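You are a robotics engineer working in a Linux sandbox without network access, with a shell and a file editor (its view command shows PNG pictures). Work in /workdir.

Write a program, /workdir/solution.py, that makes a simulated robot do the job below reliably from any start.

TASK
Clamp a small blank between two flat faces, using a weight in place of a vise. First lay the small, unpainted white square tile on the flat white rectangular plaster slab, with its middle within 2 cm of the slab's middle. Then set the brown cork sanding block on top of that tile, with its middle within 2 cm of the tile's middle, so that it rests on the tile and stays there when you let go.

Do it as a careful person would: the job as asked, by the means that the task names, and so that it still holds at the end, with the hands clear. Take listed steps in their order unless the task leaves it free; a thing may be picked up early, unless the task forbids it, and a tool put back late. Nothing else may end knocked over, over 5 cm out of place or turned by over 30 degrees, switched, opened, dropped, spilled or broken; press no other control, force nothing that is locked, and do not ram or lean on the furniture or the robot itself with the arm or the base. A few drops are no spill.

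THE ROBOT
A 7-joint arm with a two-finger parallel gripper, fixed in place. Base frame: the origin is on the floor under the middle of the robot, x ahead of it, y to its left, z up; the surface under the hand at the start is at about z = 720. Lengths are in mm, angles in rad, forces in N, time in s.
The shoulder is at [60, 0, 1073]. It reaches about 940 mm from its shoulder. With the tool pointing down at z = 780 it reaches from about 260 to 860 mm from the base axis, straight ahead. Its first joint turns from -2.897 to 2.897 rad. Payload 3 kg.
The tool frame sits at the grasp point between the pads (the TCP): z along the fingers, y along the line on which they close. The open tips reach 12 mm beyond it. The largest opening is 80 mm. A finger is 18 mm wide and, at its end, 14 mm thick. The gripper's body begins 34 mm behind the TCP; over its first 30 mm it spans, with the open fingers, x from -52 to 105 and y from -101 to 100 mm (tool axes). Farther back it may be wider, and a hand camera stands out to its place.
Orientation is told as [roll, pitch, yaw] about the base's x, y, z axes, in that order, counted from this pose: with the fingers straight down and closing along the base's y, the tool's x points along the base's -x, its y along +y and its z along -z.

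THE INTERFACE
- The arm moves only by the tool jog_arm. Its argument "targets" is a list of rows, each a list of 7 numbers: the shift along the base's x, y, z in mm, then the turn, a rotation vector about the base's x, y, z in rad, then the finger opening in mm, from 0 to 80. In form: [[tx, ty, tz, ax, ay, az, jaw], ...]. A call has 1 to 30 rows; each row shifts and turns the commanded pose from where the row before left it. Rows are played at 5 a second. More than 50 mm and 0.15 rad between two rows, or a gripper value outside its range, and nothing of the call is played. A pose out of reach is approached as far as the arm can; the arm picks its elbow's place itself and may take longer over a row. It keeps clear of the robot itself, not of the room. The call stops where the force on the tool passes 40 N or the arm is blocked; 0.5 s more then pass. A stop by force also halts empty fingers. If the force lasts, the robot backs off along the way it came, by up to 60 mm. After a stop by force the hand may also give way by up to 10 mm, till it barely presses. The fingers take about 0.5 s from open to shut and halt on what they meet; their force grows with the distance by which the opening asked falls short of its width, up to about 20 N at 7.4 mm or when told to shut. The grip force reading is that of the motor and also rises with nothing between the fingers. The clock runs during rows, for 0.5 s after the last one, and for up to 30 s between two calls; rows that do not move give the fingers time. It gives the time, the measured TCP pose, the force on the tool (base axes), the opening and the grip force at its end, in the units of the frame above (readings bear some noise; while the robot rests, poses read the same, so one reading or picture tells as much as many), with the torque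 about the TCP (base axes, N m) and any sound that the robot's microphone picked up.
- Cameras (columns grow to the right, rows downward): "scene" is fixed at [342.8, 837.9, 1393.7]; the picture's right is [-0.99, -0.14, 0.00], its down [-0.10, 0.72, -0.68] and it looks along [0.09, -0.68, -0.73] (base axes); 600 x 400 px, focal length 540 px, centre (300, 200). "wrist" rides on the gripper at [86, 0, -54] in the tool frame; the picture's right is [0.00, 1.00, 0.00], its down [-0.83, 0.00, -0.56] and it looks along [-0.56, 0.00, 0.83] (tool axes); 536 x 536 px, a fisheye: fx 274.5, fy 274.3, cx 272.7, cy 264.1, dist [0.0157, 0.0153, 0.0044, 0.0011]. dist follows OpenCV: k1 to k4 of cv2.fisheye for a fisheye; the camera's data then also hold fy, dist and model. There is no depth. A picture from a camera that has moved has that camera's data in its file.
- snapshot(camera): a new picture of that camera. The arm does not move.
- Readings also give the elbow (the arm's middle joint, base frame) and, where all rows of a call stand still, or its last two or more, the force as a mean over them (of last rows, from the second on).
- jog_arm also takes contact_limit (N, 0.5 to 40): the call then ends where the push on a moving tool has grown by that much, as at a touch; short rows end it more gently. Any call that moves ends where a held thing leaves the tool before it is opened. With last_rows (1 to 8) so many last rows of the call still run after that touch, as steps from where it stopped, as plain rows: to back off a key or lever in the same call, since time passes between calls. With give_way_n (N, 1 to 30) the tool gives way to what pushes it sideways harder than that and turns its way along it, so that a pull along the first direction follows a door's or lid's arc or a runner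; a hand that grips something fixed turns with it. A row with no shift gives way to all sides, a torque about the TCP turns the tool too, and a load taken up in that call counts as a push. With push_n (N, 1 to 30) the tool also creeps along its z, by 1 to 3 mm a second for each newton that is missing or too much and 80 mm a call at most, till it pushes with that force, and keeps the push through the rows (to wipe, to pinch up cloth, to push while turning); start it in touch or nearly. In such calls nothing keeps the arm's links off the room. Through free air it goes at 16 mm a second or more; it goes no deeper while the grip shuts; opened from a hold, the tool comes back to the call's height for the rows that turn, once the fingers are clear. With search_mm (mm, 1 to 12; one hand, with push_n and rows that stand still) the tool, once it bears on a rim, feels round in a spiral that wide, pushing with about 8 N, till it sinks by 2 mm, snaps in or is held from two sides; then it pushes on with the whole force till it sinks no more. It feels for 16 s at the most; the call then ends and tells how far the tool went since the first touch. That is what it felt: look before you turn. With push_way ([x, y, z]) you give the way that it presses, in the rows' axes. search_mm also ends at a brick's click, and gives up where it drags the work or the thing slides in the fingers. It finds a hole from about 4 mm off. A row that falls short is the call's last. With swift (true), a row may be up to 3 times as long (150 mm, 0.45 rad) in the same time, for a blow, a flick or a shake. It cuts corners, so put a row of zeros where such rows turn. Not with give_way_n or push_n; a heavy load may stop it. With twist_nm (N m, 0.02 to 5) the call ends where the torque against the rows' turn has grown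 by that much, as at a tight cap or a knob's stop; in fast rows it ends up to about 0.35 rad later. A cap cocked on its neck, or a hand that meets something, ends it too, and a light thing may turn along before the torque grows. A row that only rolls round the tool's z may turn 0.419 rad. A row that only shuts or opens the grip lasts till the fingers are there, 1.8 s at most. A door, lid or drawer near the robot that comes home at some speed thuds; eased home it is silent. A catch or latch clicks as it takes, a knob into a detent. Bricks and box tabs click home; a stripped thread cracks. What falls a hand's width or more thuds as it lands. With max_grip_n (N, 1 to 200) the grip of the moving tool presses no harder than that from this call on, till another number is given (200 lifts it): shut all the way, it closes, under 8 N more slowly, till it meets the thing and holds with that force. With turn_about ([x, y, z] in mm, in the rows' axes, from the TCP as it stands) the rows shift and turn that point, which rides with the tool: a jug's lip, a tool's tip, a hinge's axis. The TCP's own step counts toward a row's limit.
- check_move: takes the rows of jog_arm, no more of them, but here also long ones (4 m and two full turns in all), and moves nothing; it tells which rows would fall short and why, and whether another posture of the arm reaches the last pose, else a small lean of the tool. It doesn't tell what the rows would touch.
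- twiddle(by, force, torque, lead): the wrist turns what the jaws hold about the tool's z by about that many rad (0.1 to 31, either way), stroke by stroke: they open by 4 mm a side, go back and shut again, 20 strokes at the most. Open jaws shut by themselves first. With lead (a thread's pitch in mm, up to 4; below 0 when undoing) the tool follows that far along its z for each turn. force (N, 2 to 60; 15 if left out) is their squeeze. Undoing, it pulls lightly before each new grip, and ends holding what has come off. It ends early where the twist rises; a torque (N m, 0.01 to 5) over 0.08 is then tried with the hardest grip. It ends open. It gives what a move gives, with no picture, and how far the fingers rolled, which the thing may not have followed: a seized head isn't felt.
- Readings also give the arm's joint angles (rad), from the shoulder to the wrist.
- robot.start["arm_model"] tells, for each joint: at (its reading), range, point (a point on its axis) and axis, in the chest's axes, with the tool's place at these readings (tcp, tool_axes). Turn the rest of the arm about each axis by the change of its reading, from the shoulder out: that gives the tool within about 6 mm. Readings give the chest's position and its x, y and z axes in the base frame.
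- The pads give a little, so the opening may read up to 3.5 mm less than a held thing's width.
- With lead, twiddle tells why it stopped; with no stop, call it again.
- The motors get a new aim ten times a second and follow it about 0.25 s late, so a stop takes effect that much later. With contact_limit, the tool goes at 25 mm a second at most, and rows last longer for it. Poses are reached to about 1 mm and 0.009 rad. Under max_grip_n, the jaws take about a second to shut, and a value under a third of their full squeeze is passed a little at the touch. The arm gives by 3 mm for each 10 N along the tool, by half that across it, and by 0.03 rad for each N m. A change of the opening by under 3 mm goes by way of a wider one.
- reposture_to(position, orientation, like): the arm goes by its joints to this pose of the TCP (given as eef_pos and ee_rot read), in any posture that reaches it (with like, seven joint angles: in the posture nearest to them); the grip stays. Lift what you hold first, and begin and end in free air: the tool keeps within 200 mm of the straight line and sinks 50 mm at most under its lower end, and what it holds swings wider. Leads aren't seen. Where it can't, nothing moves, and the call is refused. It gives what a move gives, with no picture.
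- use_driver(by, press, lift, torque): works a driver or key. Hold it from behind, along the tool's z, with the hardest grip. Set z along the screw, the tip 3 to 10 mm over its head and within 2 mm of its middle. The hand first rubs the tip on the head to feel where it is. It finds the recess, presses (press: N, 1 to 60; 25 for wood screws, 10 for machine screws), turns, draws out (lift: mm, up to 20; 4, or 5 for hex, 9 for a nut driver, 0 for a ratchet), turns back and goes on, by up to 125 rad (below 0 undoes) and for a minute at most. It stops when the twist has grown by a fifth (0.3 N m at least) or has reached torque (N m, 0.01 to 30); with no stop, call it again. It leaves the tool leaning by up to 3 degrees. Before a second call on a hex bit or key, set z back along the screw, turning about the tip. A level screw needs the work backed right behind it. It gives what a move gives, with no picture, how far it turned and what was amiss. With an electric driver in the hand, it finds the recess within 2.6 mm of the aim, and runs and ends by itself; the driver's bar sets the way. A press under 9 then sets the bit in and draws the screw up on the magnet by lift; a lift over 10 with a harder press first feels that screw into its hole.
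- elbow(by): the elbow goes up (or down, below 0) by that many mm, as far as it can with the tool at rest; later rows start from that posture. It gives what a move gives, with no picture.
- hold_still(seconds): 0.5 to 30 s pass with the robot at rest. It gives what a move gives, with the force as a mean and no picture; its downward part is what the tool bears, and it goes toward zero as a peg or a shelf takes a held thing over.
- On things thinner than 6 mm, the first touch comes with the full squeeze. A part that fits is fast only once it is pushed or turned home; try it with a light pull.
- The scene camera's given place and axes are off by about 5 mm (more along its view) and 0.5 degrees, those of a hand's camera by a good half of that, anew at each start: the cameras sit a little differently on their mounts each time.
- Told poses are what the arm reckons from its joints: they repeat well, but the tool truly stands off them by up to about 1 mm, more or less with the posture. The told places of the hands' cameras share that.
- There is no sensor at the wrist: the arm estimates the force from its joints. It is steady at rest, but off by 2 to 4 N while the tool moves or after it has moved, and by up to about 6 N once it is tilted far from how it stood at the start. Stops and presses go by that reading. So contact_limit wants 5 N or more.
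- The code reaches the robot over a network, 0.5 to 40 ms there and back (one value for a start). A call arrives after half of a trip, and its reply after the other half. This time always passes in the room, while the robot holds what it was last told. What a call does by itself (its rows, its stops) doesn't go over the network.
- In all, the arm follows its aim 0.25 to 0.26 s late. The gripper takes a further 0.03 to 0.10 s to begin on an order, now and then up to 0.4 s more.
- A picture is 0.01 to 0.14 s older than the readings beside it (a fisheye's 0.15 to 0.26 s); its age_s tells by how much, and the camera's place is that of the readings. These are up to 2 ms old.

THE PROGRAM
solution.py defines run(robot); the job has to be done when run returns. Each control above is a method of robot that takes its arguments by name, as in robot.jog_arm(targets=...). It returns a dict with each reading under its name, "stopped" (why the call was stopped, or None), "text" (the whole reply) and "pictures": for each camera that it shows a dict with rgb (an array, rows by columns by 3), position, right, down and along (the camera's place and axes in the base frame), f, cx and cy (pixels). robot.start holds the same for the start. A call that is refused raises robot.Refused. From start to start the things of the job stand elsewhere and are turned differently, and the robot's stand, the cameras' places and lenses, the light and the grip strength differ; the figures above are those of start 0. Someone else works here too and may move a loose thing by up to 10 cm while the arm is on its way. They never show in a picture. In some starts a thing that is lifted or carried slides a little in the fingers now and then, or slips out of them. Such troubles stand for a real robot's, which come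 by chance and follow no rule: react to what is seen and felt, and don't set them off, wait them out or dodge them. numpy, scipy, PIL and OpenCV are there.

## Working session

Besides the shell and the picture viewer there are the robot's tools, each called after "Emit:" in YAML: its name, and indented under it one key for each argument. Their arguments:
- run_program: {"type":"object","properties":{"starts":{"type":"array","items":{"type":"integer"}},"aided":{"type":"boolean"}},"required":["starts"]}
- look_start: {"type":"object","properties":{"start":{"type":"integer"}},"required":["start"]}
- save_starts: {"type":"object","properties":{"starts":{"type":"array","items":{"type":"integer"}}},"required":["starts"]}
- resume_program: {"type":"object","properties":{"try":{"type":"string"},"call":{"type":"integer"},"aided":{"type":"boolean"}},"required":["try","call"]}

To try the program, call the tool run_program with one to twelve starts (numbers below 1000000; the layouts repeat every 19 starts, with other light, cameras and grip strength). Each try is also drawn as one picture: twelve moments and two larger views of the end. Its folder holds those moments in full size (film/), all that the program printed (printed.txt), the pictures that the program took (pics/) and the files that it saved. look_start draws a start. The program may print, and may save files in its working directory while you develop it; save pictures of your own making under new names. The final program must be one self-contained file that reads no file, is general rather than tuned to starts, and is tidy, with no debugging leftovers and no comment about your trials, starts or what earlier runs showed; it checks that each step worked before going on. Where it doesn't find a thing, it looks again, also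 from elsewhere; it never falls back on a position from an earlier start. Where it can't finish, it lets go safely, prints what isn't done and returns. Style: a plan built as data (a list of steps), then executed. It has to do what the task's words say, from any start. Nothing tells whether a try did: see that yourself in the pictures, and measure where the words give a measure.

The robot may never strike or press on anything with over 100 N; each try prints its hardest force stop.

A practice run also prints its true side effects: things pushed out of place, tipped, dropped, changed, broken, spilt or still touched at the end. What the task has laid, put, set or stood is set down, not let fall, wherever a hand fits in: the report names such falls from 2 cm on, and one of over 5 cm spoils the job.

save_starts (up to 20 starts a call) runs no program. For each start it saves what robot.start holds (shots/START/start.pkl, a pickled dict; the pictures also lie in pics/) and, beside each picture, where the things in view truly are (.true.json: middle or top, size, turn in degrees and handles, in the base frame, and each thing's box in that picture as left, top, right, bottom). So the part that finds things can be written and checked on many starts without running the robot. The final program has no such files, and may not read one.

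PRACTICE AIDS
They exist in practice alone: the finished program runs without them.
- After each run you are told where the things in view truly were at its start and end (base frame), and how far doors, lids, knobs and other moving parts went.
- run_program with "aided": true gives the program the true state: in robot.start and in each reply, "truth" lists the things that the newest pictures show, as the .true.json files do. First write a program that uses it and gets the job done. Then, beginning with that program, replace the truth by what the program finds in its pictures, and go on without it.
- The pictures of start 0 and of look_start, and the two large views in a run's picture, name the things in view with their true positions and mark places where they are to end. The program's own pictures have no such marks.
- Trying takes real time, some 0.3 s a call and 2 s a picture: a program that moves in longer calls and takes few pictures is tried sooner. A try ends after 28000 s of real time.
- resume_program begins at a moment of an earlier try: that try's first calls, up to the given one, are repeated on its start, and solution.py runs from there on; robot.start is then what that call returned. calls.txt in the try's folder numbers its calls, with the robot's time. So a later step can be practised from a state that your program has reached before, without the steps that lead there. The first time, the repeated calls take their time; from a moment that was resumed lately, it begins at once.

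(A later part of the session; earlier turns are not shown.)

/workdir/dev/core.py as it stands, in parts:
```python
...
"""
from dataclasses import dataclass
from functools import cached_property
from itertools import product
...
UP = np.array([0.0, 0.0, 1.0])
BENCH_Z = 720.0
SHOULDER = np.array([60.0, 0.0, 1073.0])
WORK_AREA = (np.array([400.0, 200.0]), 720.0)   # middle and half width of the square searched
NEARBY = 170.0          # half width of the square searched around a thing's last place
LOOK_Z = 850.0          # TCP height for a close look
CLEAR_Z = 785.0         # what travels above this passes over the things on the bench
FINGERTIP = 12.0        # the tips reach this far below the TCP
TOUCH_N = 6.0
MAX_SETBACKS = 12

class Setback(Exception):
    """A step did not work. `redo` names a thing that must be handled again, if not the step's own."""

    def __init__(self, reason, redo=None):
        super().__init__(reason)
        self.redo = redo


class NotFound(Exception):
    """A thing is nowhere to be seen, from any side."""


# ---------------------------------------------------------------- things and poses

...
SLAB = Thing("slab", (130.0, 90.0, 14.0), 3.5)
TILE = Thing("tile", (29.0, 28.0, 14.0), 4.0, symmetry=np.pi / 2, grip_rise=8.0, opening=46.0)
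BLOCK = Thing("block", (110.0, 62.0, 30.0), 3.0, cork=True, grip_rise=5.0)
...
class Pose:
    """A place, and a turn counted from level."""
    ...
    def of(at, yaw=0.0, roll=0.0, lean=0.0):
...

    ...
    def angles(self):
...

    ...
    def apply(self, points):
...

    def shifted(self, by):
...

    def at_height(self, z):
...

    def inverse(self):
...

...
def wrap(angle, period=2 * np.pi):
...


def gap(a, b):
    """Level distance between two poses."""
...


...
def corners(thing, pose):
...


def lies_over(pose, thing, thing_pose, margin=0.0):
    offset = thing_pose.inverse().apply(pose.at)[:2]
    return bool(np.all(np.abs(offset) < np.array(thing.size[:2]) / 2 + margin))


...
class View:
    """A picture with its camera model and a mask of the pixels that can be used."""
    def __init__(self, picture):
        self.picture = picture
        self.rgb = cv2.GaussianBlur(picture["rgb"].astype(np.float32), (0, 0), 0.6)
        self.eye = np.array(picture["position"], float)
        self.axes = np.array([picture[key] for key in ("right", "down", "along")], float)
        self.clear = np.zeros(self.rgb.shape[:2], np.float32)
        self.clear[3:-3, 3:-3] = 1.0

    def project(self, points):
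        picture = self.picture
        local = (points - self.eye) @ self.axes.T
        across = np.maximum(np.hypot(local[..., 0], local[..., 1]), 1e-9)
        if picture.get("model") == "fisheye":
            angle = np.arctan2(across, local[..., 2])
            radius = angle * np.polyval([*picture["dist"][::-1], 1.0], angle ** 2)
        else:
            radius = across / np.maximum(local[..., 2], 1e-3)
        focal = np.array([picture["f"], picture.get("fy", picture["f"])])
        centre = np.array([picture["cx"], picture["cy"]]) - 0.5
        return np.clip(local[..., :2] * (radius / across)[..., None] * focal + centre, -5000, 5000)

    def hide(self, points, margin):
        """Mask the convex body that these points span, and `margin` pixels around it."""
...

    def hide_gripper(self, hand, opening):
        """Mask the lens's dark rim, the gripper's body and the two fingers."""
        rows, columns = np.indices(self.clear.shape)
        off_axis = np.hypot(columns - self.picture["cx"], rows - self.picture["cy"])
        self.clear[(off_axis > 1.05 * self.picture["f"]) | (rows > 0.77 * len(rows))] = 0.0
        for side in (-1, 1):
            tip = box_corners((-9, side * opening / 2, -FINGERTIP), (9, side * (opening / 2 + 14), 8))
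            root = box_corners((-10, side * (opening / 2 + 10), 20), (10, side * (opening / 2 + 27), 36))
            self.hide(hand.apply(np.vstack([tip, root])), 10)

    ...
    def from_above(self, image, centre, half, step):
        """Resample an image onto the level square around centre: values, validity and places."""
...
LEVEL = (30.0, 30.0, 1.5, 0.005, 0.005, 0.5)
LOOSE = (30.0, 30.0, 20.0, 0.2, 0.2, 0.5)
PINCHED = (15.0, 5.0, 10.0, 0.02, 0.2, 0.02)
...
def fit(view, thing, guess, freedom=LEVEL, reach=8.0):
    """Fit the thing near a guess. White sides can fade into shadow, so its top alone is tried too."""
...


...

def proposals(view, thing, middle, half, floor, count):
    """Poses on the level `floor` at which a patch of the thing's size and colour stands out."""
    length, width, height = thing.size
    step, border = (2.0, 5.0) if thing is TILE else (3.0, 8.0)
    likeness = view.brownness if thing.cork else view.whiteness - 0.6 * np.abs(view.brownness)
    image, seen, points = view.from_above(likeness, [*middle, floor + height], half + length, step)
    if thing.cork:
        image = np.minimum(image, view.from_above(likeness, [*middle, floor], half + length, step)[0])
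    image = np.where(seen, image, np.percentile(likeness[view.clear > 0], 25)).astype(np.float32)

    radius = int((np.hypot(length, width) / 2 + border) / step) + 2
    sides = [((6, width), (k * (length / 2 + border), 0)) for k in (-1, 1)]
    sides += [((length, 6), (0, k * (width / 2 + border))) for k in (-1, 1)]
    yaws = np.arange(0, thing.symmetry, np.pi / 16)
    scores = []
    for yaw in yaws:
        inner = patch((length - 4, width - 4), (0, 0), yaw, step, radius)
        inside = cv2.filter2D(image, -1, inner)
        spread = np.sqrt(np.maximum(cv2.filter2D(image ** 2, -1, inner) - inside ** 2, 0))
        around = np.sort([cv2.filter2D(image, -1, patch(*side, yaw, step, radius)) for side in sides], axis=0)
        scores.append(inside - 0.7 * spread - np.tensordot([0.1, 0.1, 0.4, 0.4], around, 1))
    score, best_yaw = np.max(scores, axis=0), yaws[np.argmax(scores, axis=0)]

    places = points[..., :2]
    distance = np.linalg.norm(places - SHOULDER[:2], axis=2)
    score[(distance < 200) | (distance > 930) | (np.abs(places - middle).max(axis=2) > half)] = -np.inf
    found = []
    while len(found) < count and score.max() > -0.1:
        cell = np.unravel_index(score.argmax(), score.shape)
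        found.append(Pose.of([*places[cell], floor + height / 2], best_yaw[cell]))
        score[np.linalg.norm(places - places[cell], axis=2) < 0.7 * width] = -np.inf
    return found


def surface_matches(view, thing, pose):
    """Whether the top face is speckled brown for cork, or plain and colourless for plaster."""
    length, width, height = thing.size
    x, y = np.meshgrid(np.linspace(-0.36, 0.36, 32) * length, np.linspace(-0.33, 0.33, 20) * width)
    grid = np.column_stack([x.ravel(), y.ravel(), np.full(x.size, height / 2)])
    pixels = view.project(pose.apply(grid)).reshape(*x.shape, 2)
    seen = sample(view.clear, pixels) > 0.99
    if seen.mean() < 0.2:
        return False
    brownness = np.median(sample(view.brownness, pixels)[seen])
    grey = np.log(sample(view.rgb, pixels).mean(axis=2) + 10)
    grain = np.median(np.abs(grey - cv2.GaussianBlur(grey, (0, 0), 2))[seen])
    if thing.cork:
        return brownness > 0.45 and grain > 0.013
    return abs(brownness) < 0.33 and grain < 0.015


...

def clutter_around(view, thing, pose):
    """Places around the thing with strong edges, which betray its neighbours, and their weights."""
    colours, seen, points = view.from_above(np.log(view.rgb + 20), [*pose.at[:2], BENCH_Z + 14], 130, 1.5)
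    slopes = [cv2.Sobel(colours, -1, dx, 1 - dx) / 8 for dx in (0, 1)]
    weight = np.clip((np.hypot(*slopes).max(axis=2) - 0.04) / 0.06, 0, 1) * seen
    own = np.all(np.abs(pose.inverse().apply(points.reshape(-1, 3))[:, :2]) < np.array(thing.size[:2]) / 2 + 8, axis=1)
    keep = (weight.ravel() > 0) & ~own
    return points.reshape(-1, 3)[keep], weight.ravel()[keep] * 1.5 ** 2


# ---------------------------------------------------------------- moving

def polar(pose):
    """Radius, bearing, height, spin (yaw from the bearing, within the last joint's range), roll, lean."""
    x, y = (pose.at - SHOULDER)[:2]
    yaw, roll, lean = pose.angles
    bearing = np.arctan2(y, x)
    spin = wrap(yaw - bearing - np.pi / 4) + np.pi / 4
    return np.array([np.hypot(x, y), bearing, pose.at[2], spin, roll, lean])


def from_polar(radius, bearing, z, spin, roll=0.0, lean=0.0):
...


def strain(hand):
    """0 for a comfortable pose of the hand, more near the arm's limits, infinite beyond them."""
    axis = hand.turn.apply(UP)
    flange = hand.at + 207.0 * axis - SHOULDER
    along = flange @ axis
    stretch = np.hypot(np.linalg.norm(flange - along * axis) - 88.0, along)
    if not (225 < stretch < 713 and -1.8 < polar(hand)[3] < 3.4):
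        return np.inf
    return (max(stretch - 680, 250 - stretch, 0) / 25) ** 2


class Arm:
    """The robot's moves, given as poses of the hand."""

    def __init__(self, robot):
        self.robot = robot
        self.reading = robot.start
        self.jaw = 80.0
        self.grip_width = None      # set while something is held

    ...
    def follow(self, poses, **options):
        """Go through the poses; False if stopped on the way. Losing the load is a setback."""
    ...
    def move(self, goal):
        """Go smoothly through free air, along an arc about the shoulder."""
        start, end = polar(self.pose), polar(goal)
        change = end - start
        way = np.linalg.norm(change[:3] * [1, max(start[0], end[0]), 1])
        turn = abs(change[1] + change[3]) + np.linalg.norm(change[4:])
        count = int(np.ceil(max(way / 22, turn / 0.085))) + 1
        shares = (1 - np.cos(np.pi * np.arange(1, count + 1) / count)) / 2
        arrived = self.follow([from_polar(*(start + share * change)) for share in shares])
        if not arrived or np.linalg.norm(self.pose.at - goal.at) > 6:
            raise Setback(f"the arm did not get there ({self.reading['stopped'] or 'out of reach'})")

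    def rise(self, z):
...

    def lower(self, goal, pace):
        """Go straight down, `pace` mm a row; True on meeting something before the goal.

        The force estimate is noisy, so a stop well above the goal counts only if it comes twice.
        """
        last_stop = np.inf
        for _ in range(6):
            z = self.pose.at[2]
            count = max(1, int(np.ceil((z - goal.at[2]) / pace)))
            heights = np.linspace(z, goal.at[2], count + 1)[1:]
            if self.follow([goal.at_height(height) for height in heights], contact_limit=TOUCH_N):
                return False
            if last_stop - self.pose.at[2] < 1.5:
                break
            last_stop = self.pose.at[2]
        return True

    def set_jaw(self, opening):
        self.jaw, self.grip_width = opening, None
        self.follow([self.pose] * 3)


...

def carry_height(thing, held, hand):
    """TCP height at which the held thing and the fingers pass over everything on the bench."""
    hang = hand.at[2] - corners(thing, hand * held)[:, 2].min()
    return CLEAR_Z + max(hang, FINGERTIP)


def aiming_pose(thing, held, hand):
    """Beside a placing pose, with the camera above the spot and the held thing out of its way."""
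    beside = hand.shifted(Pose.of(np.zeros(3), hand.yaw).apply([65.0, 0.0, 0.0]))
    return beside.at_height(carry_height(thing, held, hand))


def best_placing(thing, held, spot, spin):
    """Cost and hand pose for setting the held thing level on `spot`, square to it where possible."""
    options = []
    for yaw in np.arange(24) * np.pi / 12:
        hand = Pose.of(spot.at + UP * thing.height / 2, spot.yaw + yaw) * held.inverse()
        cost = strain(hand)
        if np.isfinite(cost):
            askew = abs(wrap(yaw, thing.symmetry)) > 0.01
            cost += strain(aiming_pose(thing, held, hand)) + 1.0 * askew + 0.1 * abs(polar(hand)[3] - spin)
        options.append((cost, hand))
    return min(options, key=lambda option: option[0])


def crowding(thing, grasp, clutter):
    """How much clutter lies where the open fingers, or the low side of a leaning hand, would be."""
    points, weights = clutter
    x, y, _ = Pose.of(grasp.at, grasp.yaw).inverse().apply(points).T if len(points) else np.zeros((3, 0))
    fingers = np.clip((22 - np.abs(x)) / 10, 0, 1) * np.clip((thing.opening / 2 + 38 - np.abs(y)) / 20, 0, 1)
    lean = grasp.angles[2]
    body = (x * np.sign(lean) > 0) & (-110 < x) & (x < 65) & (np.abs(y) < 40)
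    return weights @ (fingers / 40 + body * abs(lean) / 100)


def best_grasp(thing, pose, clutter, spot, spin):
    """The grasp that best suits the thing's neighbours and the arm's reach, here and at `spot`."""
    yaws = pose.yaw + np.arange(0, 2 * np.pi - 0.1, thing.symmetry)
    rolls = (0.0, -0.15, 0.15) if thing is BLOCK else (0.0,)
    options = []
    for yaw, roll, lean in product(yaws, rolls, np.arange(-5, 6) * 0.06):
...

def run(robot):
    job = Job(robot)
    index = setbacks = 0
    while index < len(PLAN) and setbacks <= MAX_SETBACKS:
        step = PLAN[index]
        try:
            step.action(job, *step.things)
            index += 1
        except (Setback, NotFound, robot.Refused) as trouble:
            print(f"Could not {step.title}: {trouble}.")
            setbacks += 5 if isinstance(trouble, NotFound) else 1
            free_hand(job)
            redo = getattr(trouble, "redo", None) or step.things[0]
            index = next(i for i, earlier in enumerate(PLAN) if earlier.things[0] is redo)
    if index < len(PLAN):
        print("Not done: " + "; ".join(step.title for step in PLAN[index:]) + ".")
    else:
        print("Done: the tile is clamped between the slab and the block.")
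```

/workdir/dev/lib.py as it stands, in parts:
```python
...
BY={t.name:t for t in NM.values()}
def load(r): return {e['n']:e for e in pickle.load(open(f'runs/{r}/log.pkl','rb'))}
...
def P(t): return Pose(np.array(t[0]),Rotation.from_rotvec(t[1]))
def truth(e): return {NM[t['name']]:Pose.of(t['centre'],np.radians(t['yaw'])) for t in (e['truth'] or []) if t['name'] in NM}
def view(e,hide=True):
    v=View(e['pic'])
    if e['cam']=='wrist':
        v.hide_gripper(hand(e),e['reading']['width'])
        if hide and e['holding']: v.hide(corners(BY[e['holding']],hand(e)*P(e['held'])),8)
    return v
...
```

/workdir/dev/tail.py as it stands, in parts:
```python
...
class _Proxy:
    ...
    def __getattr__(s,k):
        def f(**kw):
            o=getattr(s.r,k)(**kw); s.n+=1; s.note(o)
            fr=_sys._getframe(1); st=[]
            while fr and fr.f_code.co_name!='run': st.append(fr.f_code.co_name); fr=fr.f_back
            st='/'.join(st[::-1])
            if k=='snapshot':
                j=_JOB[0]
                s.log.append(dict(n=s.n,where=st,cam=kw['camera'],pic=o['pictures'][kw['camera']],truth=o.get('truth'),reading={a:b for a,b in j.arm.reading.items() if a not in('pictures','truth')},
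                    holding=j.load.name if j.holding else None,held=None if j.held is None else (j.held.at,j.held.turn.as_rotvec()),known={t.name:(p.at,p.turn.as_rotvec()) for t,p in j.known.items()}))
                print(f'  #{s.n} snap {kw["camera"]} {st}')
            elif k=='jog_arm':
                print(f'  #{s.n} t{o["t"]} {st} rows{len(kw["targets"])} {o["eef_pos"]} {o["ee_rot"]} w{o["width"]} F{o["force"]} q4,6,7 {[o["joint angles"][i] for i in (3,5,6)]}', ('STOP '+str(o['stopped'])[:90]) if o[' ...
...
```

View /workdir/dev/a.png

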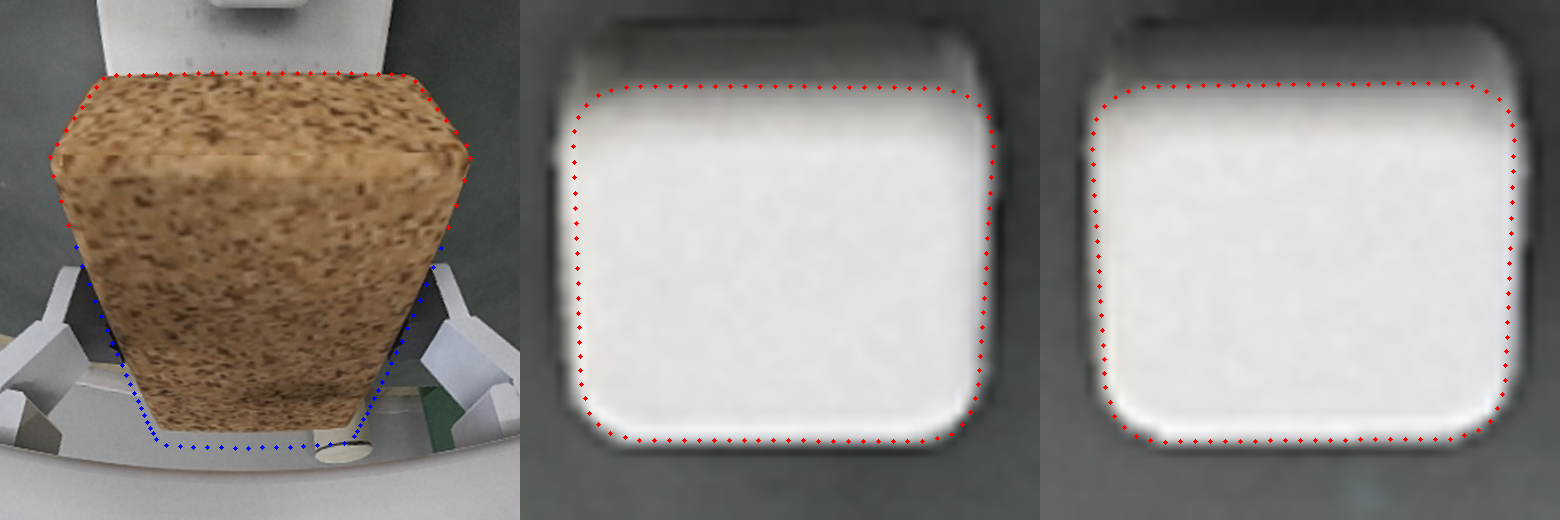

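```bash
cd /workdir; grep -A3 "^dict_keys" runs/002_start0/printed.txt | cut -c1-400; python3 - <<'E'
s=open('dev/core.py').read()
def sub(a,b,new):
    global s
    i=s.index(a); j=s.index(b,i) if b else len(s)
    s=s[:i]+new+s[j:]
def rep(a,b):
    global s
    assert s.count(a)==1,(a,s.count(a)); s=s.replace(a,b)

rep('''LOOK_Z = 850.0          # TCP height for a close look
''','''LOOK_Z = 850.0          # TCP height for a close look
SURVEY_Z = 980.0        # TCP height for a wide look
''')
rep('''    """A step did not work. `redo` names a thing that must be handled again, if not the step's own."""

    def __init__(self, reason, redo=None):
        super().__init__(reason)
        self.redo = redo


class NotFound(Exception):
    """A thing is nowhere to be seen, from any side."""
''','''    """A step did not work."""


class BaseAstray(Setback):
    """The thing that should bear the load is not where it ought to be."""


class NotFound(Setback):
    """A thing is nowhere to be seen, from any side."""
''')
rep('(29.0, 28.0, 14.0), 4.0','(29.0, 28.0, 14.0), 3.5')
sub('def lies_over','# ------------------------------------------------------',
'''def over(points, thing, pose, margin=0.0):
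    """Which points lie over the thing's footprint, widened by a margin."""
    offsets = (points - pose.at) @ Pose.of(pose.at, pose.yaw).turn.as_matrix()
    return np.all(np.abs(offsets[..., :2]) < np.array(thing.size[:2]) / 2 + margin, axis=-1)


def settled(thing, pose):
    """A nearly level pose, made level at the nearest height at which things can rest."""
    if pose.tilt > 0.08:
        return pose
    heights = BENCH_Z + thing.height / 2 + np.array([0.0, SLAB.height, SLAB.height + TILE.height])
    return Pose.of([*pose.at[:2], heights[np.argmin(np.abs(heights - pose.at[2]))]], pose.yaw)


''')
rep('''        self.clear[3:-3, 3:-3] = 1.0
''','''        self.clear[3:-3, 3:-3] = 1.0
        self.on_wrist = picture.get("model") == "fisheye"
        if self.on_wrist:       # mask the lens's dark rim and the gripper's body
            rows, columns = np.indices(self.clear.shape)
            off_axis = np.hypot(columns - picture["cx"], rows - picture["cy"])
            self.clear[(off_axis > 1.05 * picture["f"]) | (rows > 0.8 * len(rows))] = 0.0
''')
rep('''        if picture.get("model") == "fisheye":
            angle''','''        if self.on_wrist:
            angle''')
sub('    def hide_gripper','        for side in (-1, 1):','''    def hide_fingers(self, hand, opening):
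''')
sub('def proposals','    radius = int((np.hypot','''def proposals(view, thing, middle, half, floor, slab):
    """Poses at which a patch of the thing's size and colour stands out from what is around it."""
    length, width, height = thing.size
    step, border, count = (2.0, 5.0, 8) if thing is TILE else (3.0, 8.0, 4)
    likeness = view.brownness if thing.cork else view.whiteness - 0.6 * np.abs(view.brownness)
    image, seen, points = view.from_above(likeness, [*middle, floor + height], half + length, step)
    if thing.cork:
        image = np.minimum(image, view.from_above(likeness, [*middle, floor], half + length, step)[0])
    if slab is not None:
        seen &= over(points, SLAB, slab, -4)
    if not seen.any():
        return []
    image = np.where(seen, image, np.percentile(image[seen], 25)).astype(np.float32)

''')
sub('''    distance = np.linalg.norm(places - SHOULDER''','''    found = []
    while''','''    x, y = np.moveaxis(places - SHOULDER[:2], 2, 0)
    workable = (np.hypot(x, y) > 200) & (np.hypot(x, y) < 930) & (np.abs(np.arctan2(y, x)) < 1.85)
    score[~(seen & workable) | (np.abs(places - middle).max(axis=2) > half)] = -np.inf
''')
sub('''    grain = np.median(np.abs''','def clutter_around','''    grain = np.abs(grey - cv2.GaussianBlur(grey, (0, 0), 2))[seen]
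    if thing.cork:
        return brownness > 0.45 and np.median(grain) > 0.013
    return abs(brownness) < 0.33 and np.percentile(grain, 25) < 0.012


def detect(view, thing, middle, half, floor=BENCH_Z, freedom=LEVEL, slab=None):
    """Sightings of the thing on the level `floor` around `middle`; with `slab`, only those on it."""
    fits = [fit(view, thing, guess, freedom, thing.size[1] / 4)
            for guess in proposals(view, thing, middle, half, floor, slab)]
    return [seen for seen in fits
            if seen.support > 0.65 and seen.visible > 0.55 and seen.contrast > (0.28 if slab is None else 0.04)
            and surface_matches(view, thing, seen.pose)]


''')
sub('def clutter_around','# ------------------------------------------------------',
'''def clutter_around(view, thing, pose):
    """Places around the thing with strong edges, which betray its neighbours, weighted by area."""
    step = 1.5
    colours, seen, points = view.from_above(np.log(view.rgb + 20), [*pose.at[:2], BENCH_Z + 14], 150, step)
    slopes = [cv2.Sobel(colours, -1, dx, 1 - dx) / 8 for dx in (0, 1)]
    weight = np.clip((np.hypot(*slopes).max(axis=2) - 0.04) / 0.06, 0, 1)
    keep = seen & (weight > 0) & ~over(points, thing, pose, 8)
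    return points[keep], weight[keep] * step ** 2


''')
sub('def strain','class Arm','''def stretch(hand):
    """Distance from the shoulder to the wrist joint, which sits 207 mm up the hand and 88 mm aside."""
    axis = hand.turn.apply(UP)
    flange = hand.at + 207.0 * axis - SHOULDER
    along = flange @ axis
    return np.hypot(np.linalg.norm(flange - along * axis) - 88.0, along)


def strain(hand):
    """0 for a comfortable pose of the hand, more near the arm's limits, infinite beyond them."""
    span = stretch(hand)
    if not (225 < span < 712 and SPINS[0] < polar(hand)[3] < SPINS[1]):
        return np.inf
    return (max(span - 685, 250 - span, 0) / 20) ** 2


def drawn_in(radius, rest, limit):
    """The polar pose, brought toward the shoulder until the arm stretches no further than the limit."""
    for _ in range(3):
        radius -= max(stretch(from_polar(radius, *rest)) - limit, 0.0)
    return from_polar(radius, *rest)


''')
rep('''TOUCH_N = 6.0
''','''SPINS = (-1.75, 3.35)   # the hand's yaw, counted from the arm's bearing, that the last joint allows
TOUCH_N = 6.0
''')
rep('spin (yaw from the bearing, within the last joint\'s range), roll, lean."""','spin, roll and lean, about the shoulder."""')
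rep('''        self.jaw = 80.0
''','''        self.opening = self.jaw = 80.0      # the opening between grips, and the one asked for now
''')
rep('''        arrived = self.follow([from_polar(*(start + share * change)) for share in shares])
''','''        limit = max(700.0, stretch(self.pose), stretch(goal))
        arrived = self.follow([drawn_in(radius, rest, limit) for radius, *rest in start + np.outer(shares, change)])
''')
rep("so a stop well above the goal counts only if it comes twice.","so a stop counts only when it comes twice at one height.")
sub('    def set_jaw','# ------------------------------------------------------','''    def close(self):
        self.jaw = 0.0
        self.follow([self.pose] * 3)
        self.grip_width = self.width

    def open(self):
        self.jaw, self.grip_width = self.opening, None
        self.follow([self.pose] * 3)


''')
sub('def carry_height',None,'''def carry_height(thing, held, hand):
    """TCP height at which the held thing and the fingers pass over everything on the bench."""
    hang = hand.at[2] - corners(thing, hand * held)[:, 2].min()
    return CLEAR_Z + max(hang, FINGERTIP)


def lookout(thing, held, hand):
    """Beside a placing pose, with the camera above the spot and the held thing out of its way."""
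    beside = hand.shifted(Pose.of(np.zeros(3), hand.yaw).apply([62.0, 0.0, 0.0]))
    return beside.at_height(carry_height(thing, held, hand) + 8)


@dataclass(frozen=True)
class Site:
    """A spot on which to set a thing, and the clutter around it."""
    pose: Pose
    clutter: tuple

    def best_placing(self, thing, held, spin):
        """Cost and hand pose for setting the held thing down level, square to the site where possible."""
        points, weights = self.clutter
        options = []
        for yaw in np.arange(24) * np.pi / 12:
            hand = Pose.of(self.pose.at + UP * thing.height / 2, self.pose.yaw + yaw) * held.inverse()
            cost = strain(hand)
            if np.isfinite(cost):
                beside = lookout(thing, held, hand)
                overflown = weights @ over(points, thing, beside * held, 12)
                askew = abs(wrap(yaw, thing.symmetry)) > 0.01
                cost += strain(beside) + min(overflown / 150, 1.5) + 1.2 * askew + 0.3 * abs(polar(hand)[3] - spin)
            options.append((cost, hand))
        return min(options, key=lambda option: option[0])


def crowding(thing, grasp, clutter):
    """How much clutter lies where the open fingers, or the low side of a leaning hand, would be."""
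    points, weights = clutter
    x, y, _ = ((points - grasp.at) @ Pose.of(grasp.at, grasp.yaw).turn.as_matrix()).T
    fingers = np.clip((22 - np.abs(x)) / 10, 0, 1) * np.clip((thing.opening / 2 + 38 - np.abs(y)) / 20, 0, 1)
    lean = grasp.angles[2]
    body = (x * lean > 0) & (-110 < x) & (x < 65) & (np.abs(y) < 40)
    return weights @ (fingers / 40 + body * abs(lean) / 100)


def best_grasp(thing, pose, clutter, site, spin, tried):
    """The grasp that best suits the thing's neighbours and the arm's reach, here and at the site."""
    yaws = pose.yaw + np.arange(0, 2 * np.pi - 0.1, thing.symmetry)
    rolls = (0.0, -0.15, 0.15) if thing is BLOCK else (0.0,)
    best_cost, best = np.inf, None
    for roll, lean, yaw in product(rolls, sorted(np.arange(-5, 6) * 0.06, key=abs), yaws):
        grasp = Pose.of(pose.at + UP * (thing.grip_rise + 40 * abs(roll)), yaw, roll, lean)
        repeats = sum(gap(grasp, old) < 15 and abs(wrap(yaw - old.yaw)) < 0.3 for old in tried)
        cost = (strain(grasp) + strain(grasp.at_height(LOOK_Z)) + crowding(thing, grasp, clutter) + 2.0 * repeats
                + (8 if lean > 0 else 14) * abs(lean) + 30 * abs(roll) + 0.1 * abs(polar(grasp)[3] - spin))
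        if cost < best_cost:
            held = grasp.inverse() * Pose.of(pose.at, yaw, roll)
            cost += site.best_placing(thing, held, polar(grasp)[3])[0]
        if cost < best_cost:
            best_cost, best = cost, grasp
    if best is None:
        raise Setback(f"no grasp of the {thing.name} is within reach")
    return best


# ---------------------------------------------------------------- the job

class Job:
    """The steps, and what is known about the things."""

    def __init__(self, robot):
        self.robot = robot
        self.arm = Arm(robot)
        self.known = {}         # the latest pose of each thing that has been seen from close by
        self.clutter = {}       # what stood around each thing when it was last found
        self.home = {}          # the site from which each thing was first taken
        self.tried = []         # grasps attempted since the last one that held
        self.load = None        # the thing in the fingers
        self.held = None        # its pose in the hand's frame

    # Looking

    def snapshot(self, camera):
        return View(self.robot.snapshot(camera=camera)["pictures"][camera])

    def look(self):
        """A wrist picture. A held block is measured in it, since it may have slid, and then masked."""
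        view = self.snapshot("wrist")
        if self.load is BLOCK:
            self.measure_held(view)
        if self.load is not None:
            view.hide(corners(self.load, self.arm.pose * self.held), 6)
        view.hide_fingers(self.arm.pose, self.arm.width)
        return view

    def measure_held(self, view):
        hand = self.arm.pose
        fits = [fit(view, self.load, hand * self.held * Pose.of([0, 0, 0], lean=lean), PINCHED, reach=12.0)
                for lean in (0.0, -0.2, 0.2)]
        seen = max(fits, key=lambda seen: seen.support)
        if seen.support < 0.65 or seen.visible < 0.4:
            raise Setback(f"the {self.load.name} does not sit properly in the fingers")
        self.held = hand.inverse() * seen.pose

    def sightings(self, view, thing, middle, half):
        """Sightings on whichever level the thing can lie, the most convincing first."""
        slab = self.known.get(SLAB)
        if thing is BLOCK and view.on_wrist:
            found = [seen for floor in (BENCH_Z, BENCH_Z + SLAB.height + TILE.height)
                     for seen in detect(view, BLOCK, middle, half, floor, LOOSE)]
        elif thing is TILE:
            found = [seen for seen in detect(view, TILE, middle, half) if not over(seen.pose.at, SLAB, slab)]
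            found += detect(view, TILE, slab.at[:2], SLAB.size[0] / 2, BENCH_Z + SLAB.height, slab=slab)
        else:
            found = detect(view, thing, middle, half)
        return sorted(found, key=lambda seen: -seen.merit * (1 + seen.visible))

    def slab_unmoved(self, view):
        seen = fit(view, SLAB, self.known[SLAB])
        return seen.support > 0.7 and seen.contrast > 0.15 and gap(seen.pose, self.known[SLAB]) < 8

    def spot(self, view, thing, near):
        """The thing's pose if this close view clearly shows it around `near`, else None."""
        if thing is TILE and not self.slab_unmoved(view):
            self.spot(view, SLAB, self.known[SLAB])
        for seen in self.sightings(view, thing, near.at[:2], NEARBY):
            if seen.support > 0.78 or thing.cork:
                self.known[thing] = seen.pose
                return seen.pose
        return None

    def hover(self, place, z=LOOK_Z, turn=0.0):
        """Bring the upright hand over a place, as far as it reaches, turned toward mid-range by `turn`."""
        self.arm.rise(LOOK_Z)
        radius, bearing = polar(place)[:2]
        spin = np.clip(polar(self.arm.pose)[3], *SPINS)
        spin -= turn * np.sign(spin - np.mean(SPINS))
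        self.arm.move(from_polar(np.clip(radius, 350, 760), bearing, z, spin))

    def leads(self, thing):
        """Places where the thing may be: the likeliest one, then what other viewpoints show."""
        def best(view):
            return [seen.pose for seen in self.sightings(view, thing, *WORK_AREA)[:2]]

        first = [self.known[thing]] if thing in self.known else best(View(self.robot.start["pictures"]["scene"]))
        yield from first
        for vantage in first[:1] + [from_polar(560, bearing, 0, 0) for bearing in (0.5, -0.3, 1.3)]:
            self.hover(vantage, SURVEY_Z)
            yield from best(self.look())
            yield from best(self.snapshot("scene"))

    def find(self, thing):
        """Follow the leads until a look from right above confirms one."""
        for number, place in enumerate(self.leads(thing)):
            for turn in (1.2 if number else 0.0, 0.0, 0.0):
                self.hover(place, turn=turn)
                view = self.look()
                pose = self.spot(view, thing, place)
                if pose is None:
                    break
                if gap(pose, place) < 45:
                    self.clutter[thing] = clutter_around(view, thing, pose)
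                    return
                place = pose
        raise NotFound(f"the {thing.name} is nowhere to be seen")

    def site_on(self, base):
        """The middle of the base's top, turned like the slab."""
        z = BENCH_Z + SLAB.height + (TILE.height if base is TILE else 0.0)
        return Site(Pose.of([*self.known[base].at[:2], z], self.known[SLAB].yaw), self.clutter[SLAB])

    # Handling

    def approach(self, thing, base):
        """Hover over the thing, ready for a grasp that also suits its base; returns that grasp."""
        self.find(thing)
        pose = settled(thing, self.known[thing])
        spin = polar(self.arm.pose)[3]
        grasp = best_grasp(thing, pose, self.clutter[thing], self.site_on(base), spin, self.tried)
        self.tried.append(grasp)
        self.arm.opening = self.arm.jaw = thing.opening
        self.arm.move(grasp.at_height(LOOK_Z - 10))
        fresh = self.spot(self.look(), thing, pose)
        if fresh is None:
            raise Setback(f"the {thing.name} is no longer in view")
        turn = wrap(fresh.yaw - pose.yaw, thing.symmetry)
        if gap(fresh, pose) > 14 or abs(turn) > 0.15:
            raise Setback(f"the {thing.name} is no longer where it was")
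        return Pose(grasp.at + (fresh.at - pose.at) * [1, 1, 0], Rotation.from_rotvec(UP * turn) * grasp.turn)

    def pick(self, thing, base):
        """Grip the thing by its sides, make sure of the grip, and lift it."""
        grasp = self.approach(thing, base)
        pose = settled(thing, self.known[thing])
        self.arm.move(grasp.at_height(max(CLEAR_Z + 5, grasp.at[2] + 35)))
        if self.arm.lower(grasp, pace=3.0):
            if self.arm.pose.at[2] > grasp.at[2] + 13:
                raise Setback(f"the fingers met something on the way down to the {thing.name}")
            self.arm.move(self.arm.pose.shifted(UP * 1.5))
        self.arm.close()
        if abs(self.arm.width - thing.size[1]) > 4.5:
            raise Setback(f"the fingers closed to {self.arm.width:.0f} mm, not on the {thing.name}'s sides")
        self.load = thing
        self.held = self.arm.pose.inverse() * Pose.of(pose.at, *grasp.angles[:2])
        try:
            self.look()
            if abs(self.held.at[0]) > 15:
                raise Setback(f"the {thing.name} is gripped too far from its middle")
        except Setback:
            self.load = None
            raise
        self.tried.clear()
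        self.home.setdefault(thing, Site(pose.at_height(BENCH_Z), self.clutter[thing]))
        self.arm.rise(carry_height(thing, self.held, self.arm.pose))

    def placing(self, site):
        cost, hand = site.best_placing(self.load, self.held, polar(self.arm.pose)[3])
        if not np.isfinite(cost):
            raise Setback(f"the place for the {self.load.name} is out of reach with this grasp")
        return hand

    def carry(self, goal):
        self.arm.rise(min(goal.at[2], carry_height(self.load, self.held, self.arm.pose)))
        self.arm.move(goal)

    def aim(self, thing, base):
        """Carry the thing to where its base is in view; returns the hand's pose for setting it down."""
        for _ in range(4):
            expected = self.known[base]
            hand = self.placing(self.site_on(base))
            self.carry(lookout(thing, self.held, hand))
            if self.spot(self.look(), base, expected) is None:
                self.carry(self.arm.pose.at_height(LOOK_Z + 20))
                if self.spot(self.look(), base, expected) is None:
                    raise BaseAstray(f"the {base.name} is no longer in view")
            if base is TILE and gap(self.known[TILE], self.known[SLAB]) > 16:
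                raise BaseAstray("the tile is no longer in the middle of the slab")
            if gap(self.known[base], expected) < 15:
                target = self.site_on(base).pose.at + UP * thing.height / 2
                return Pose.of(target, (hand * self.held).yaw) * self.held.inverse()
        raise BaseAstray(f"the {base.name} does not stay in one place")

    def seated(self, base):
        """Whether the held thing stands level on the middle of its base, and the slab is still there."""
        view = self.look()
        pose = self.arm.pose * self.held
        return self.slab_unmoved(view) and gap(pose, self.known[base]) < 4 and pose.tilt < 0.05

    def place(self, thing, base):
        """Set the held thing down on the middle of its base, and let go once it is borne."""
        for _ in range(4):
            hand = self.aim(thing, base)
            self.arm.move(hand.at_height(min(self.arm.pose.at[2], carry_height(thing, self.held, hand))))
            self.arm.move(hand.shifted(UP * 20))
            if self.arm.lower(hand.shifted(-UP * 10), pace=1.5) and self.seated(base):
                self.let_go()
                return
        raise Setback(f"the {thing.name} found no seat on the {base.name}")

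    def let_go(self):
        if self.load is not None:
            self.known[self.load] = self.arm.pose * self.held
        self.load = None
        self.arm.open()
        self.arm.rise(LOOK_Z)

    def check(self, thing, base):
        """See that the thing rests, by itself, level on the middle of its base."""
        self.robot.hold_still(seconds=1.0)
        if base is SLAB:
            self.find(SLAB)
        self.find(thing)
        pose, top = self.known[thing], self.site_on(base).pose
        offset, lift = gap(pose, top), pose.at[2] - thing.height / 2 - top.at[2]
        if offset > 12 or abs(lift) > 7 or pose.tilt > 0.08:
            raise Setback(f"the {thing.name} does not rest on the middle of the {base.name}")
        print(f"The {thing.name} rests on the {base.name}, {offset:.0f} mm from its middle.")

    # Recovering

    def put_back(self):
        hand = self.placing(self.home[self.load])
        self.carry(hand.at_height(carry_height(self.load, self.held, hand)))
        self.arm.lower(hand.shifted(-UP * 10), pace=2.0)

    def put_down_here(self):
        self.arm.lower(self.arm.pose.at_height(BENCH_Z + FINGERTIP), pace=2.0)

    def free_hand(self):
        """Set down what is held, where it came from if possible; open the fingers and lift them clear."""
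        for set_down in (self.put_back, self.put_down_here):
            if self.load is not None and self.arm.grip_width is not None:
                with suppress(Setback, self.robot.Refused):
                    set_down()
                    break
        with suppress(Setback, self.robot.Refused):
            self.let_go()


@dataclass(frozen=True)
class Step:
    title: str
    action: Callable
    things: tuple       # the thing handled, and its base if it has one


PLAN = [
    Step("find the slab", Job.find, (SLAB,)),
    Step("pick up the tile", Job.pick, (TILE, SLAB)),
    Step("lay the tile on the slab", Job.place, (TILE, SLAB)),
    Step("check the tile", Job.check, (TILE, SLAB)),
    Step("pick up the block", Job.pick, (BLOCK, TILE)),
    Step("set the block on the tile", Job.place, (BLOCK, TILE)),
    Step("check the block", Job.check, (BLOCK, TILE)),
]


def resume_at(step, trouble):
    """The last step that looks at the base if that went astray, else the first for the step's thing."""
    def steps_for(thing):
        return [index for index, other in enumerate(PLAN) if other.things[0] is thing]

    return steps_for(step.things[1])[-1] if isinstance(trouble, BaseAstray) else steps_for(step.things[0])[0]


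def run(robot):
    job = Job(robot)
    index, patience = 0, MAX_SETBACKS
    while index < len(PLAN) and patience > 0:
        step = PLAN[index]
        try:
            step.action(job, *step.things)
            index += 1
        except (Setback, robot.Refused) as trouble:
            print(f"Could not {step.title}: {trouble}.")
            patience -= 5 if isinstance(trouble, NotFound) else 1
            job.free_hand()
            index = resume_at(step, trouble)
    if index < len(PLAN):
        print("Not done: " + "; ".join(step.title for step in PLAN[index:]) + ".")
    else:
        print("Done: the tile is clamped between the slab and the block.")
''')
rep('from dataclasses import dataclass\n','from contextlib import suppress\nfrom dataclasses import dataclass\n')
open('dev/core.py','w').write(s)
t=open('dev/tail.py').read()
t=t.replace("j.load.name if j.holding else None","j.load.name if j.load else None")
t=t.replace("def run(robot):","""_bg=best_grasp
def best_grasp(thing,pose,clutter,site,spin,tried):
    g=_bg(thing,pose,clutter,site,spin,tried)
    print(f'    grasp {thing.name} polar {np.round(polar(g),2)} stretch {stretch(g):.0f} crowd',[round(float(crowding(thing,Pose.of(g.at,g.yaw+k*np.pi/2,0,g.angles[2]),clutter)),2) for k in range(4)])
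    return g
def run(robot):""")
open('dev/tail.py','w').write(t)
l=open('dev/lib.py').read().replace("hide_gripper","hide_fingers"); open('dev/lib.py','w').write(l)
E
cat > dev/t4.py <<'E'
import sys; sys.path.insert(0,'dev')
from lib import *
from multiprocessing import Pool
class R: start={}
def one(a):
    r,n=a; e=load(r)[n]; T=truth(e); out=[]
    if e['cam']!='wrist': return out
    v=view(e); j=Job(R); j.known={BY[k]:P(p) for k,p in e['known'].items()}
    if SLAB in T: j.known[SLAB]=T[SLAB]
    if SLAB not in j.known: return out
    H=hand(e)
    for th in (TILE,SLAB,BLOCK):
        if e['holding']==th.name: continue
        S=j.sightings(v,th,H.at[:2],NEARBY)
        near=th in T and gap(T[th],H)<90 and H.at[2]>790
        good=[x for x in S if th in T and gap(x.pose,T[th])<8]; bad=[x for x in S if not(th in T and gap(x.pose,T[th])<8)]
        f=lambda x:f'{np.round(x.pose.at)} s{x.support:.2f} v{x.visible:.2f} c{x.contrast:.2f}'
        if near and (not good or good[0].support<0.9): out.append(f'{r} #{n} {e["where"]} {th.name} WEAK '+(f(good[0]) if good else f'none true {T[th].at}'))
        if bad and bad[0].support>0.72 and (not good or S[0] is bad[0]): out.append(f'{r} #{n} {e["where"]} {th.name} FALSE '+f(bad[0])+f' hand {H.at}')
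    return out
if __name__=='__main__':
    jobs=[(r.split('/')[1],n) for g in sys.argv[1:] for r in sorted(glob.glob('runs/'+g)) for n in load(r.split('/')[1])]
    cv2.setNumThreads(1)
    with Pool(2) as p:
        for o in p.imap(one,jobs):
            for l in o: print(l)
    print(len(jobs))
E
time python3 dev/t4.py '003_*' | cut -c1-170 | head -50
python3 - <<'E'
import sys; sys.path.insert(0,'dev')
from lib import *
for r in ['003_start1','003_start6','003_start15']:
    for n,e in list(load(r).items())[1:40:5]:
        q=e['reading']['joint angles'][3]; print(round(stretch(hand(e))-np.sqrt(260960+256577*np.cos(q-0.467)),1),end=' ')
print()
L=load('003_start1')
for n in (78,83):
    e=L[n]; v=View(e['pic']); H=hand(e)
    for l in (0,-.2,.2):
        x=fit(v,BLOCK,H*Pose.of([0,0,-5],lean=l),PINCHED,12); h=H.inverse()*x.pose
        print(np.round(h.at,1),np.round(np.degrees(h.angles),1),x.support,x.visible)
E
```

```text
dict_keys(['stopped', 'text', 'taken', 'truth', 'pictures']) taken
GO [680. 281. 780.] 0.733 46 {} ['stopped', 'text', 't', 'eef_pos', 'ee_rot', 'force', 'wrist_torque', 'width', 'grasp_force', 'joint angles', 'elbow', "joints allow a turn about the tool's z of", 'chest position', 'chest axes', 'truth', 'pictures'] []
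t: 3.2
eef_pos: [680.0, 281.1, 779.4]
003_start1 #8 pick/find/look block FALSE [732. 137. 773.] s0.80 v0.61 c0.39 hand [767.4 249.4 849.8]
003_start1 #10 pick/look tile WEAK [782. 258. 727.] s0.81 v1.00 c0.64
003_start1 #10 pick/look block FALSE [737. 138. 743.] s0.81 v0.59 c0.40 hand [781.3 256.6 835.1]
003_start1 #19 pick/find/look block FALSE [735. 138. 742.] s0.80 v0.62 c0.42 hand [729.  301.2 850.8]
003_start1 #21 pick/look tile WEAK [731. 302. 727.] s0.81 v1.00 c0.59
003_start1 #70 pick/find/look tile FALSE [581. 405. 741.] s1.00 v0.76 c0.27 hand [395.7 229.9 850.8]
003_start1 #72 pick/look tile FALSE [565. 351. 741.] s0.74 v0.60 c0.39 hand [382.4 231.2 834.4]
003_start1 #78 place/aim/look tile WEAK [575. 395. 740.] s0.82 v1.00 c0.20
003_start1 #78 place/aim/look slab WEAK none true [577. 400. 727.]
003_start1 #88 check/find/look tile WEAK none true [575. 399. 741.]
003_start1 #88 check/find/look slab WEAK none true [577. 400. 727.]
003_start15 #6 pick/find/look block FALSE [804. 370. 768.] s0.77 v0.90 c0.46 hand [691.1 396.4 849.6]
003_start15 #8 pick/look block FALSE [876. 436. 760.] s0.89 v0.67 c0.54 hand [682.9 399.6 835.9]
003_start15 #22 pick/find/look block FALSE [865. 427. 758.] s0.83 v0.84 c0.43 hand [684.4 400.3 850.2]
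003_start15 #24 pick/look block FALSE [880. 435. 758.] s0.89 v0.69 c0.51 hand [685.3 402.6 834.5]
003_start15 #38 pick/find/look block FALSE [866. 428. 758.] s0.81 v0.84 c0.44 hand [685.9 402.7 849.7]
003_start15 #54 pick/find/look block FALSE [872. 429. 755.] s0.81 v0.86 c0.45 hand [687.5 405.2 850.1]
003_start15 #56 pick/look block FALSE [883. 434. 754.] s0.84 v0.72 c0.47 hand [691.4 405.2 835.4]
003_start15 #70 pick/find/look block FALSE [873. 430. 756.] s0.80 v0.84 c0.43 hand [690.  406.6 850. ]
003_start15 #72 pick/look block FALSE [887. 435. 752.] s0.84 v0.70 c0.45 hand [693.6 406.3 835.2]
003_start15 #86 pick/find/look block FALSE [875. 430. 756.] s0.80 v0.84 c0.43 hand [690.3 406.9 850.4]
003_start15 #88 pick/look block FALSE [887. 432. 751.] s0.83 v0.69 c0.46 hand [695.4 406.5 834.6]
003_start15 #100 pick/find/look block FALSE [814. 322. 769.] s0.91 v0.59 c0.50 hand [690.4 407.4 850.4]
003_start15 #109 pick/find/look block FALSE [808. 329. 769.] s0.79 v0.78 c0.47 hand [671.2 434.3 850.8]
003_start15 #124 pick/find/look block FALSE [812. 327. 767.] s0.93 v0.60 c0.49 hand [671.8 434.4 849.8]
003_start15 #150 check/find/look tile FALSE [664. 549. 741.] s0.78 v1.00 c0.10 hand [702.3 388.8 850.5]
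003_start15 #150 check/find/look slab FALSE [665. 555. 728.] s0.98 v0.69 c0.61 hand [702.3 388.8 850.5]
003_start15 #155 check/find/look block FALSE [ 612. -507.  772.] s0.75 v0.61 c0.36 hand [ 475.7 -518.6  849.9]
003_start15 #171 check/find/leads/look block FALSE [300. 336. 743.] s1.00 v0.84 c0.43 hand [262.9 521.5 980.3]
003_start15 #183 pick/find/look block FALSE [ 846. -324.  769.] s0.72 v0.64 c0.33 hand [ 731.9 -333.5  850.1]
003_start15 #189 pick/find/look block FALSE [ 626. -516.  768.] s0.73 v0.65 c0.36 hand [ 490.9 -531.5  849.5]
003_start15 #202 pick/find/leads/look block FALSE [300. 337. 743.] s1.00 v0.84 c0.43 hand [263.5 522.  979.8]
003_start15 #220 pick/find/look block FALSE [ 618. -506.  770.] s0.76 v0.61 c0.36 hand [ 481.8 -518.5  849.8]
003_start15 #236 pick/find/leads/look block FALSE [300. 335. 742.] s1.00 v0.84 c0.43 hand [263.7 521.4 979.7]
003_start15 #271 pick/find/leads/look block FALSE [300. 336. 743.] s1.00 v0.88 c0.42 hand [263.4 521.2 980.6]
003_start15 #297 pick/find/leads/look block FALSE [300. 335. 742.] s1.00 v0.84 c0.42 hand [263.7 522.  980.2]
003_start15 #328 pick/find/leads/look block FALSE [300. 336. 743.] s1.00 v0.84 c0.43 hand [263.1 521.7 981. ]
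003_start6 #19 pick/look block FALSE [457. 573. 754.] s0.84 v0.64 c0.40 hand [297.6 687.3 834.1]
003_start6 #35 check/find/look tile WEAK [119. 774. 741.] s0.75 v1.00 c0.10
003_start6 #41 pick/find/look tile WEAK [119. 775. 741.] s0.73 v1.00 c0.10
003_start6 #47 pick/find/look tile WEAK [119. 775. 741.] s0.75 v1.00 c0.10
003_start6 #53 pick/find/look tile WEAK [120. 775. 741.] s0.74 v1.00 c0.09
003_start6 #59 pick/find/look tile WEAK [119. 775. 741.] s0.75 v1.00 c0.10
003_start6 #65 pick/find/look tile WEAK [118. 774. 741.] s0.75 v1.00 c0.11
003_start6 #71 pick/find/look tile WEAK [119. 774. 741.] s0.74 v1.00 c0.10
003_start6 #77 pick/find/look tile WEAK [119. 775. 741.] s0.75 v1.00 c0.10
003_start6 #83 pick/find/look tile WEAK [119. 775. 741.] s0.75 v1.00 c0.09
003_start6 #89 pick/find/look tile WEAK [119. 774. 741.] s0.75 v1.00 c0.09
003_start6 #95 pick/find/look tile WEAK [120. 776. 741.] s0.77 v1.00 c0.09
003_start6 #101 pick/find/look tile WEAK [119. 775. 741.] s0.74 v1.00 c0.10
0.1 0.0 -0.4 -0.7 -0.1 -0.1 -1.1 -0.2 -1.4 -0.4 -0.8 -1.2 -0.9 -1.0 -0.0 -1.3 0.1 -0.2 -0.3 -0.4 -9.6 -4.2 
[ 2.1  3.4 -5.3] [ 0.2 -0.2 -0.1] 1.0 0.7291666666666666
[ 2.1  3.3 -5.1] [ 0.1 -0.2 -0.4] 1.0 0.7291666666666666
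[ 2.1  3.4 -5.3] [ 0.2 -0.2  0.1] 1.0 0.7291666666666666
[ 2.   3.3 -5.4] [ 0.1 -0.1 -0. ] 1.0 0.7291666666666666
[ 2.   3.3 -5.3] [ 0.1 -0.1 -0.2] 1.0 0.7291666666666666
[ 2.   3.3 -5.4] [ 0.1 -0.1  0. ] 1.0 0.7291666666666666
real	1m18.241s
user	2m29.529s
sys	0m4.661s
```

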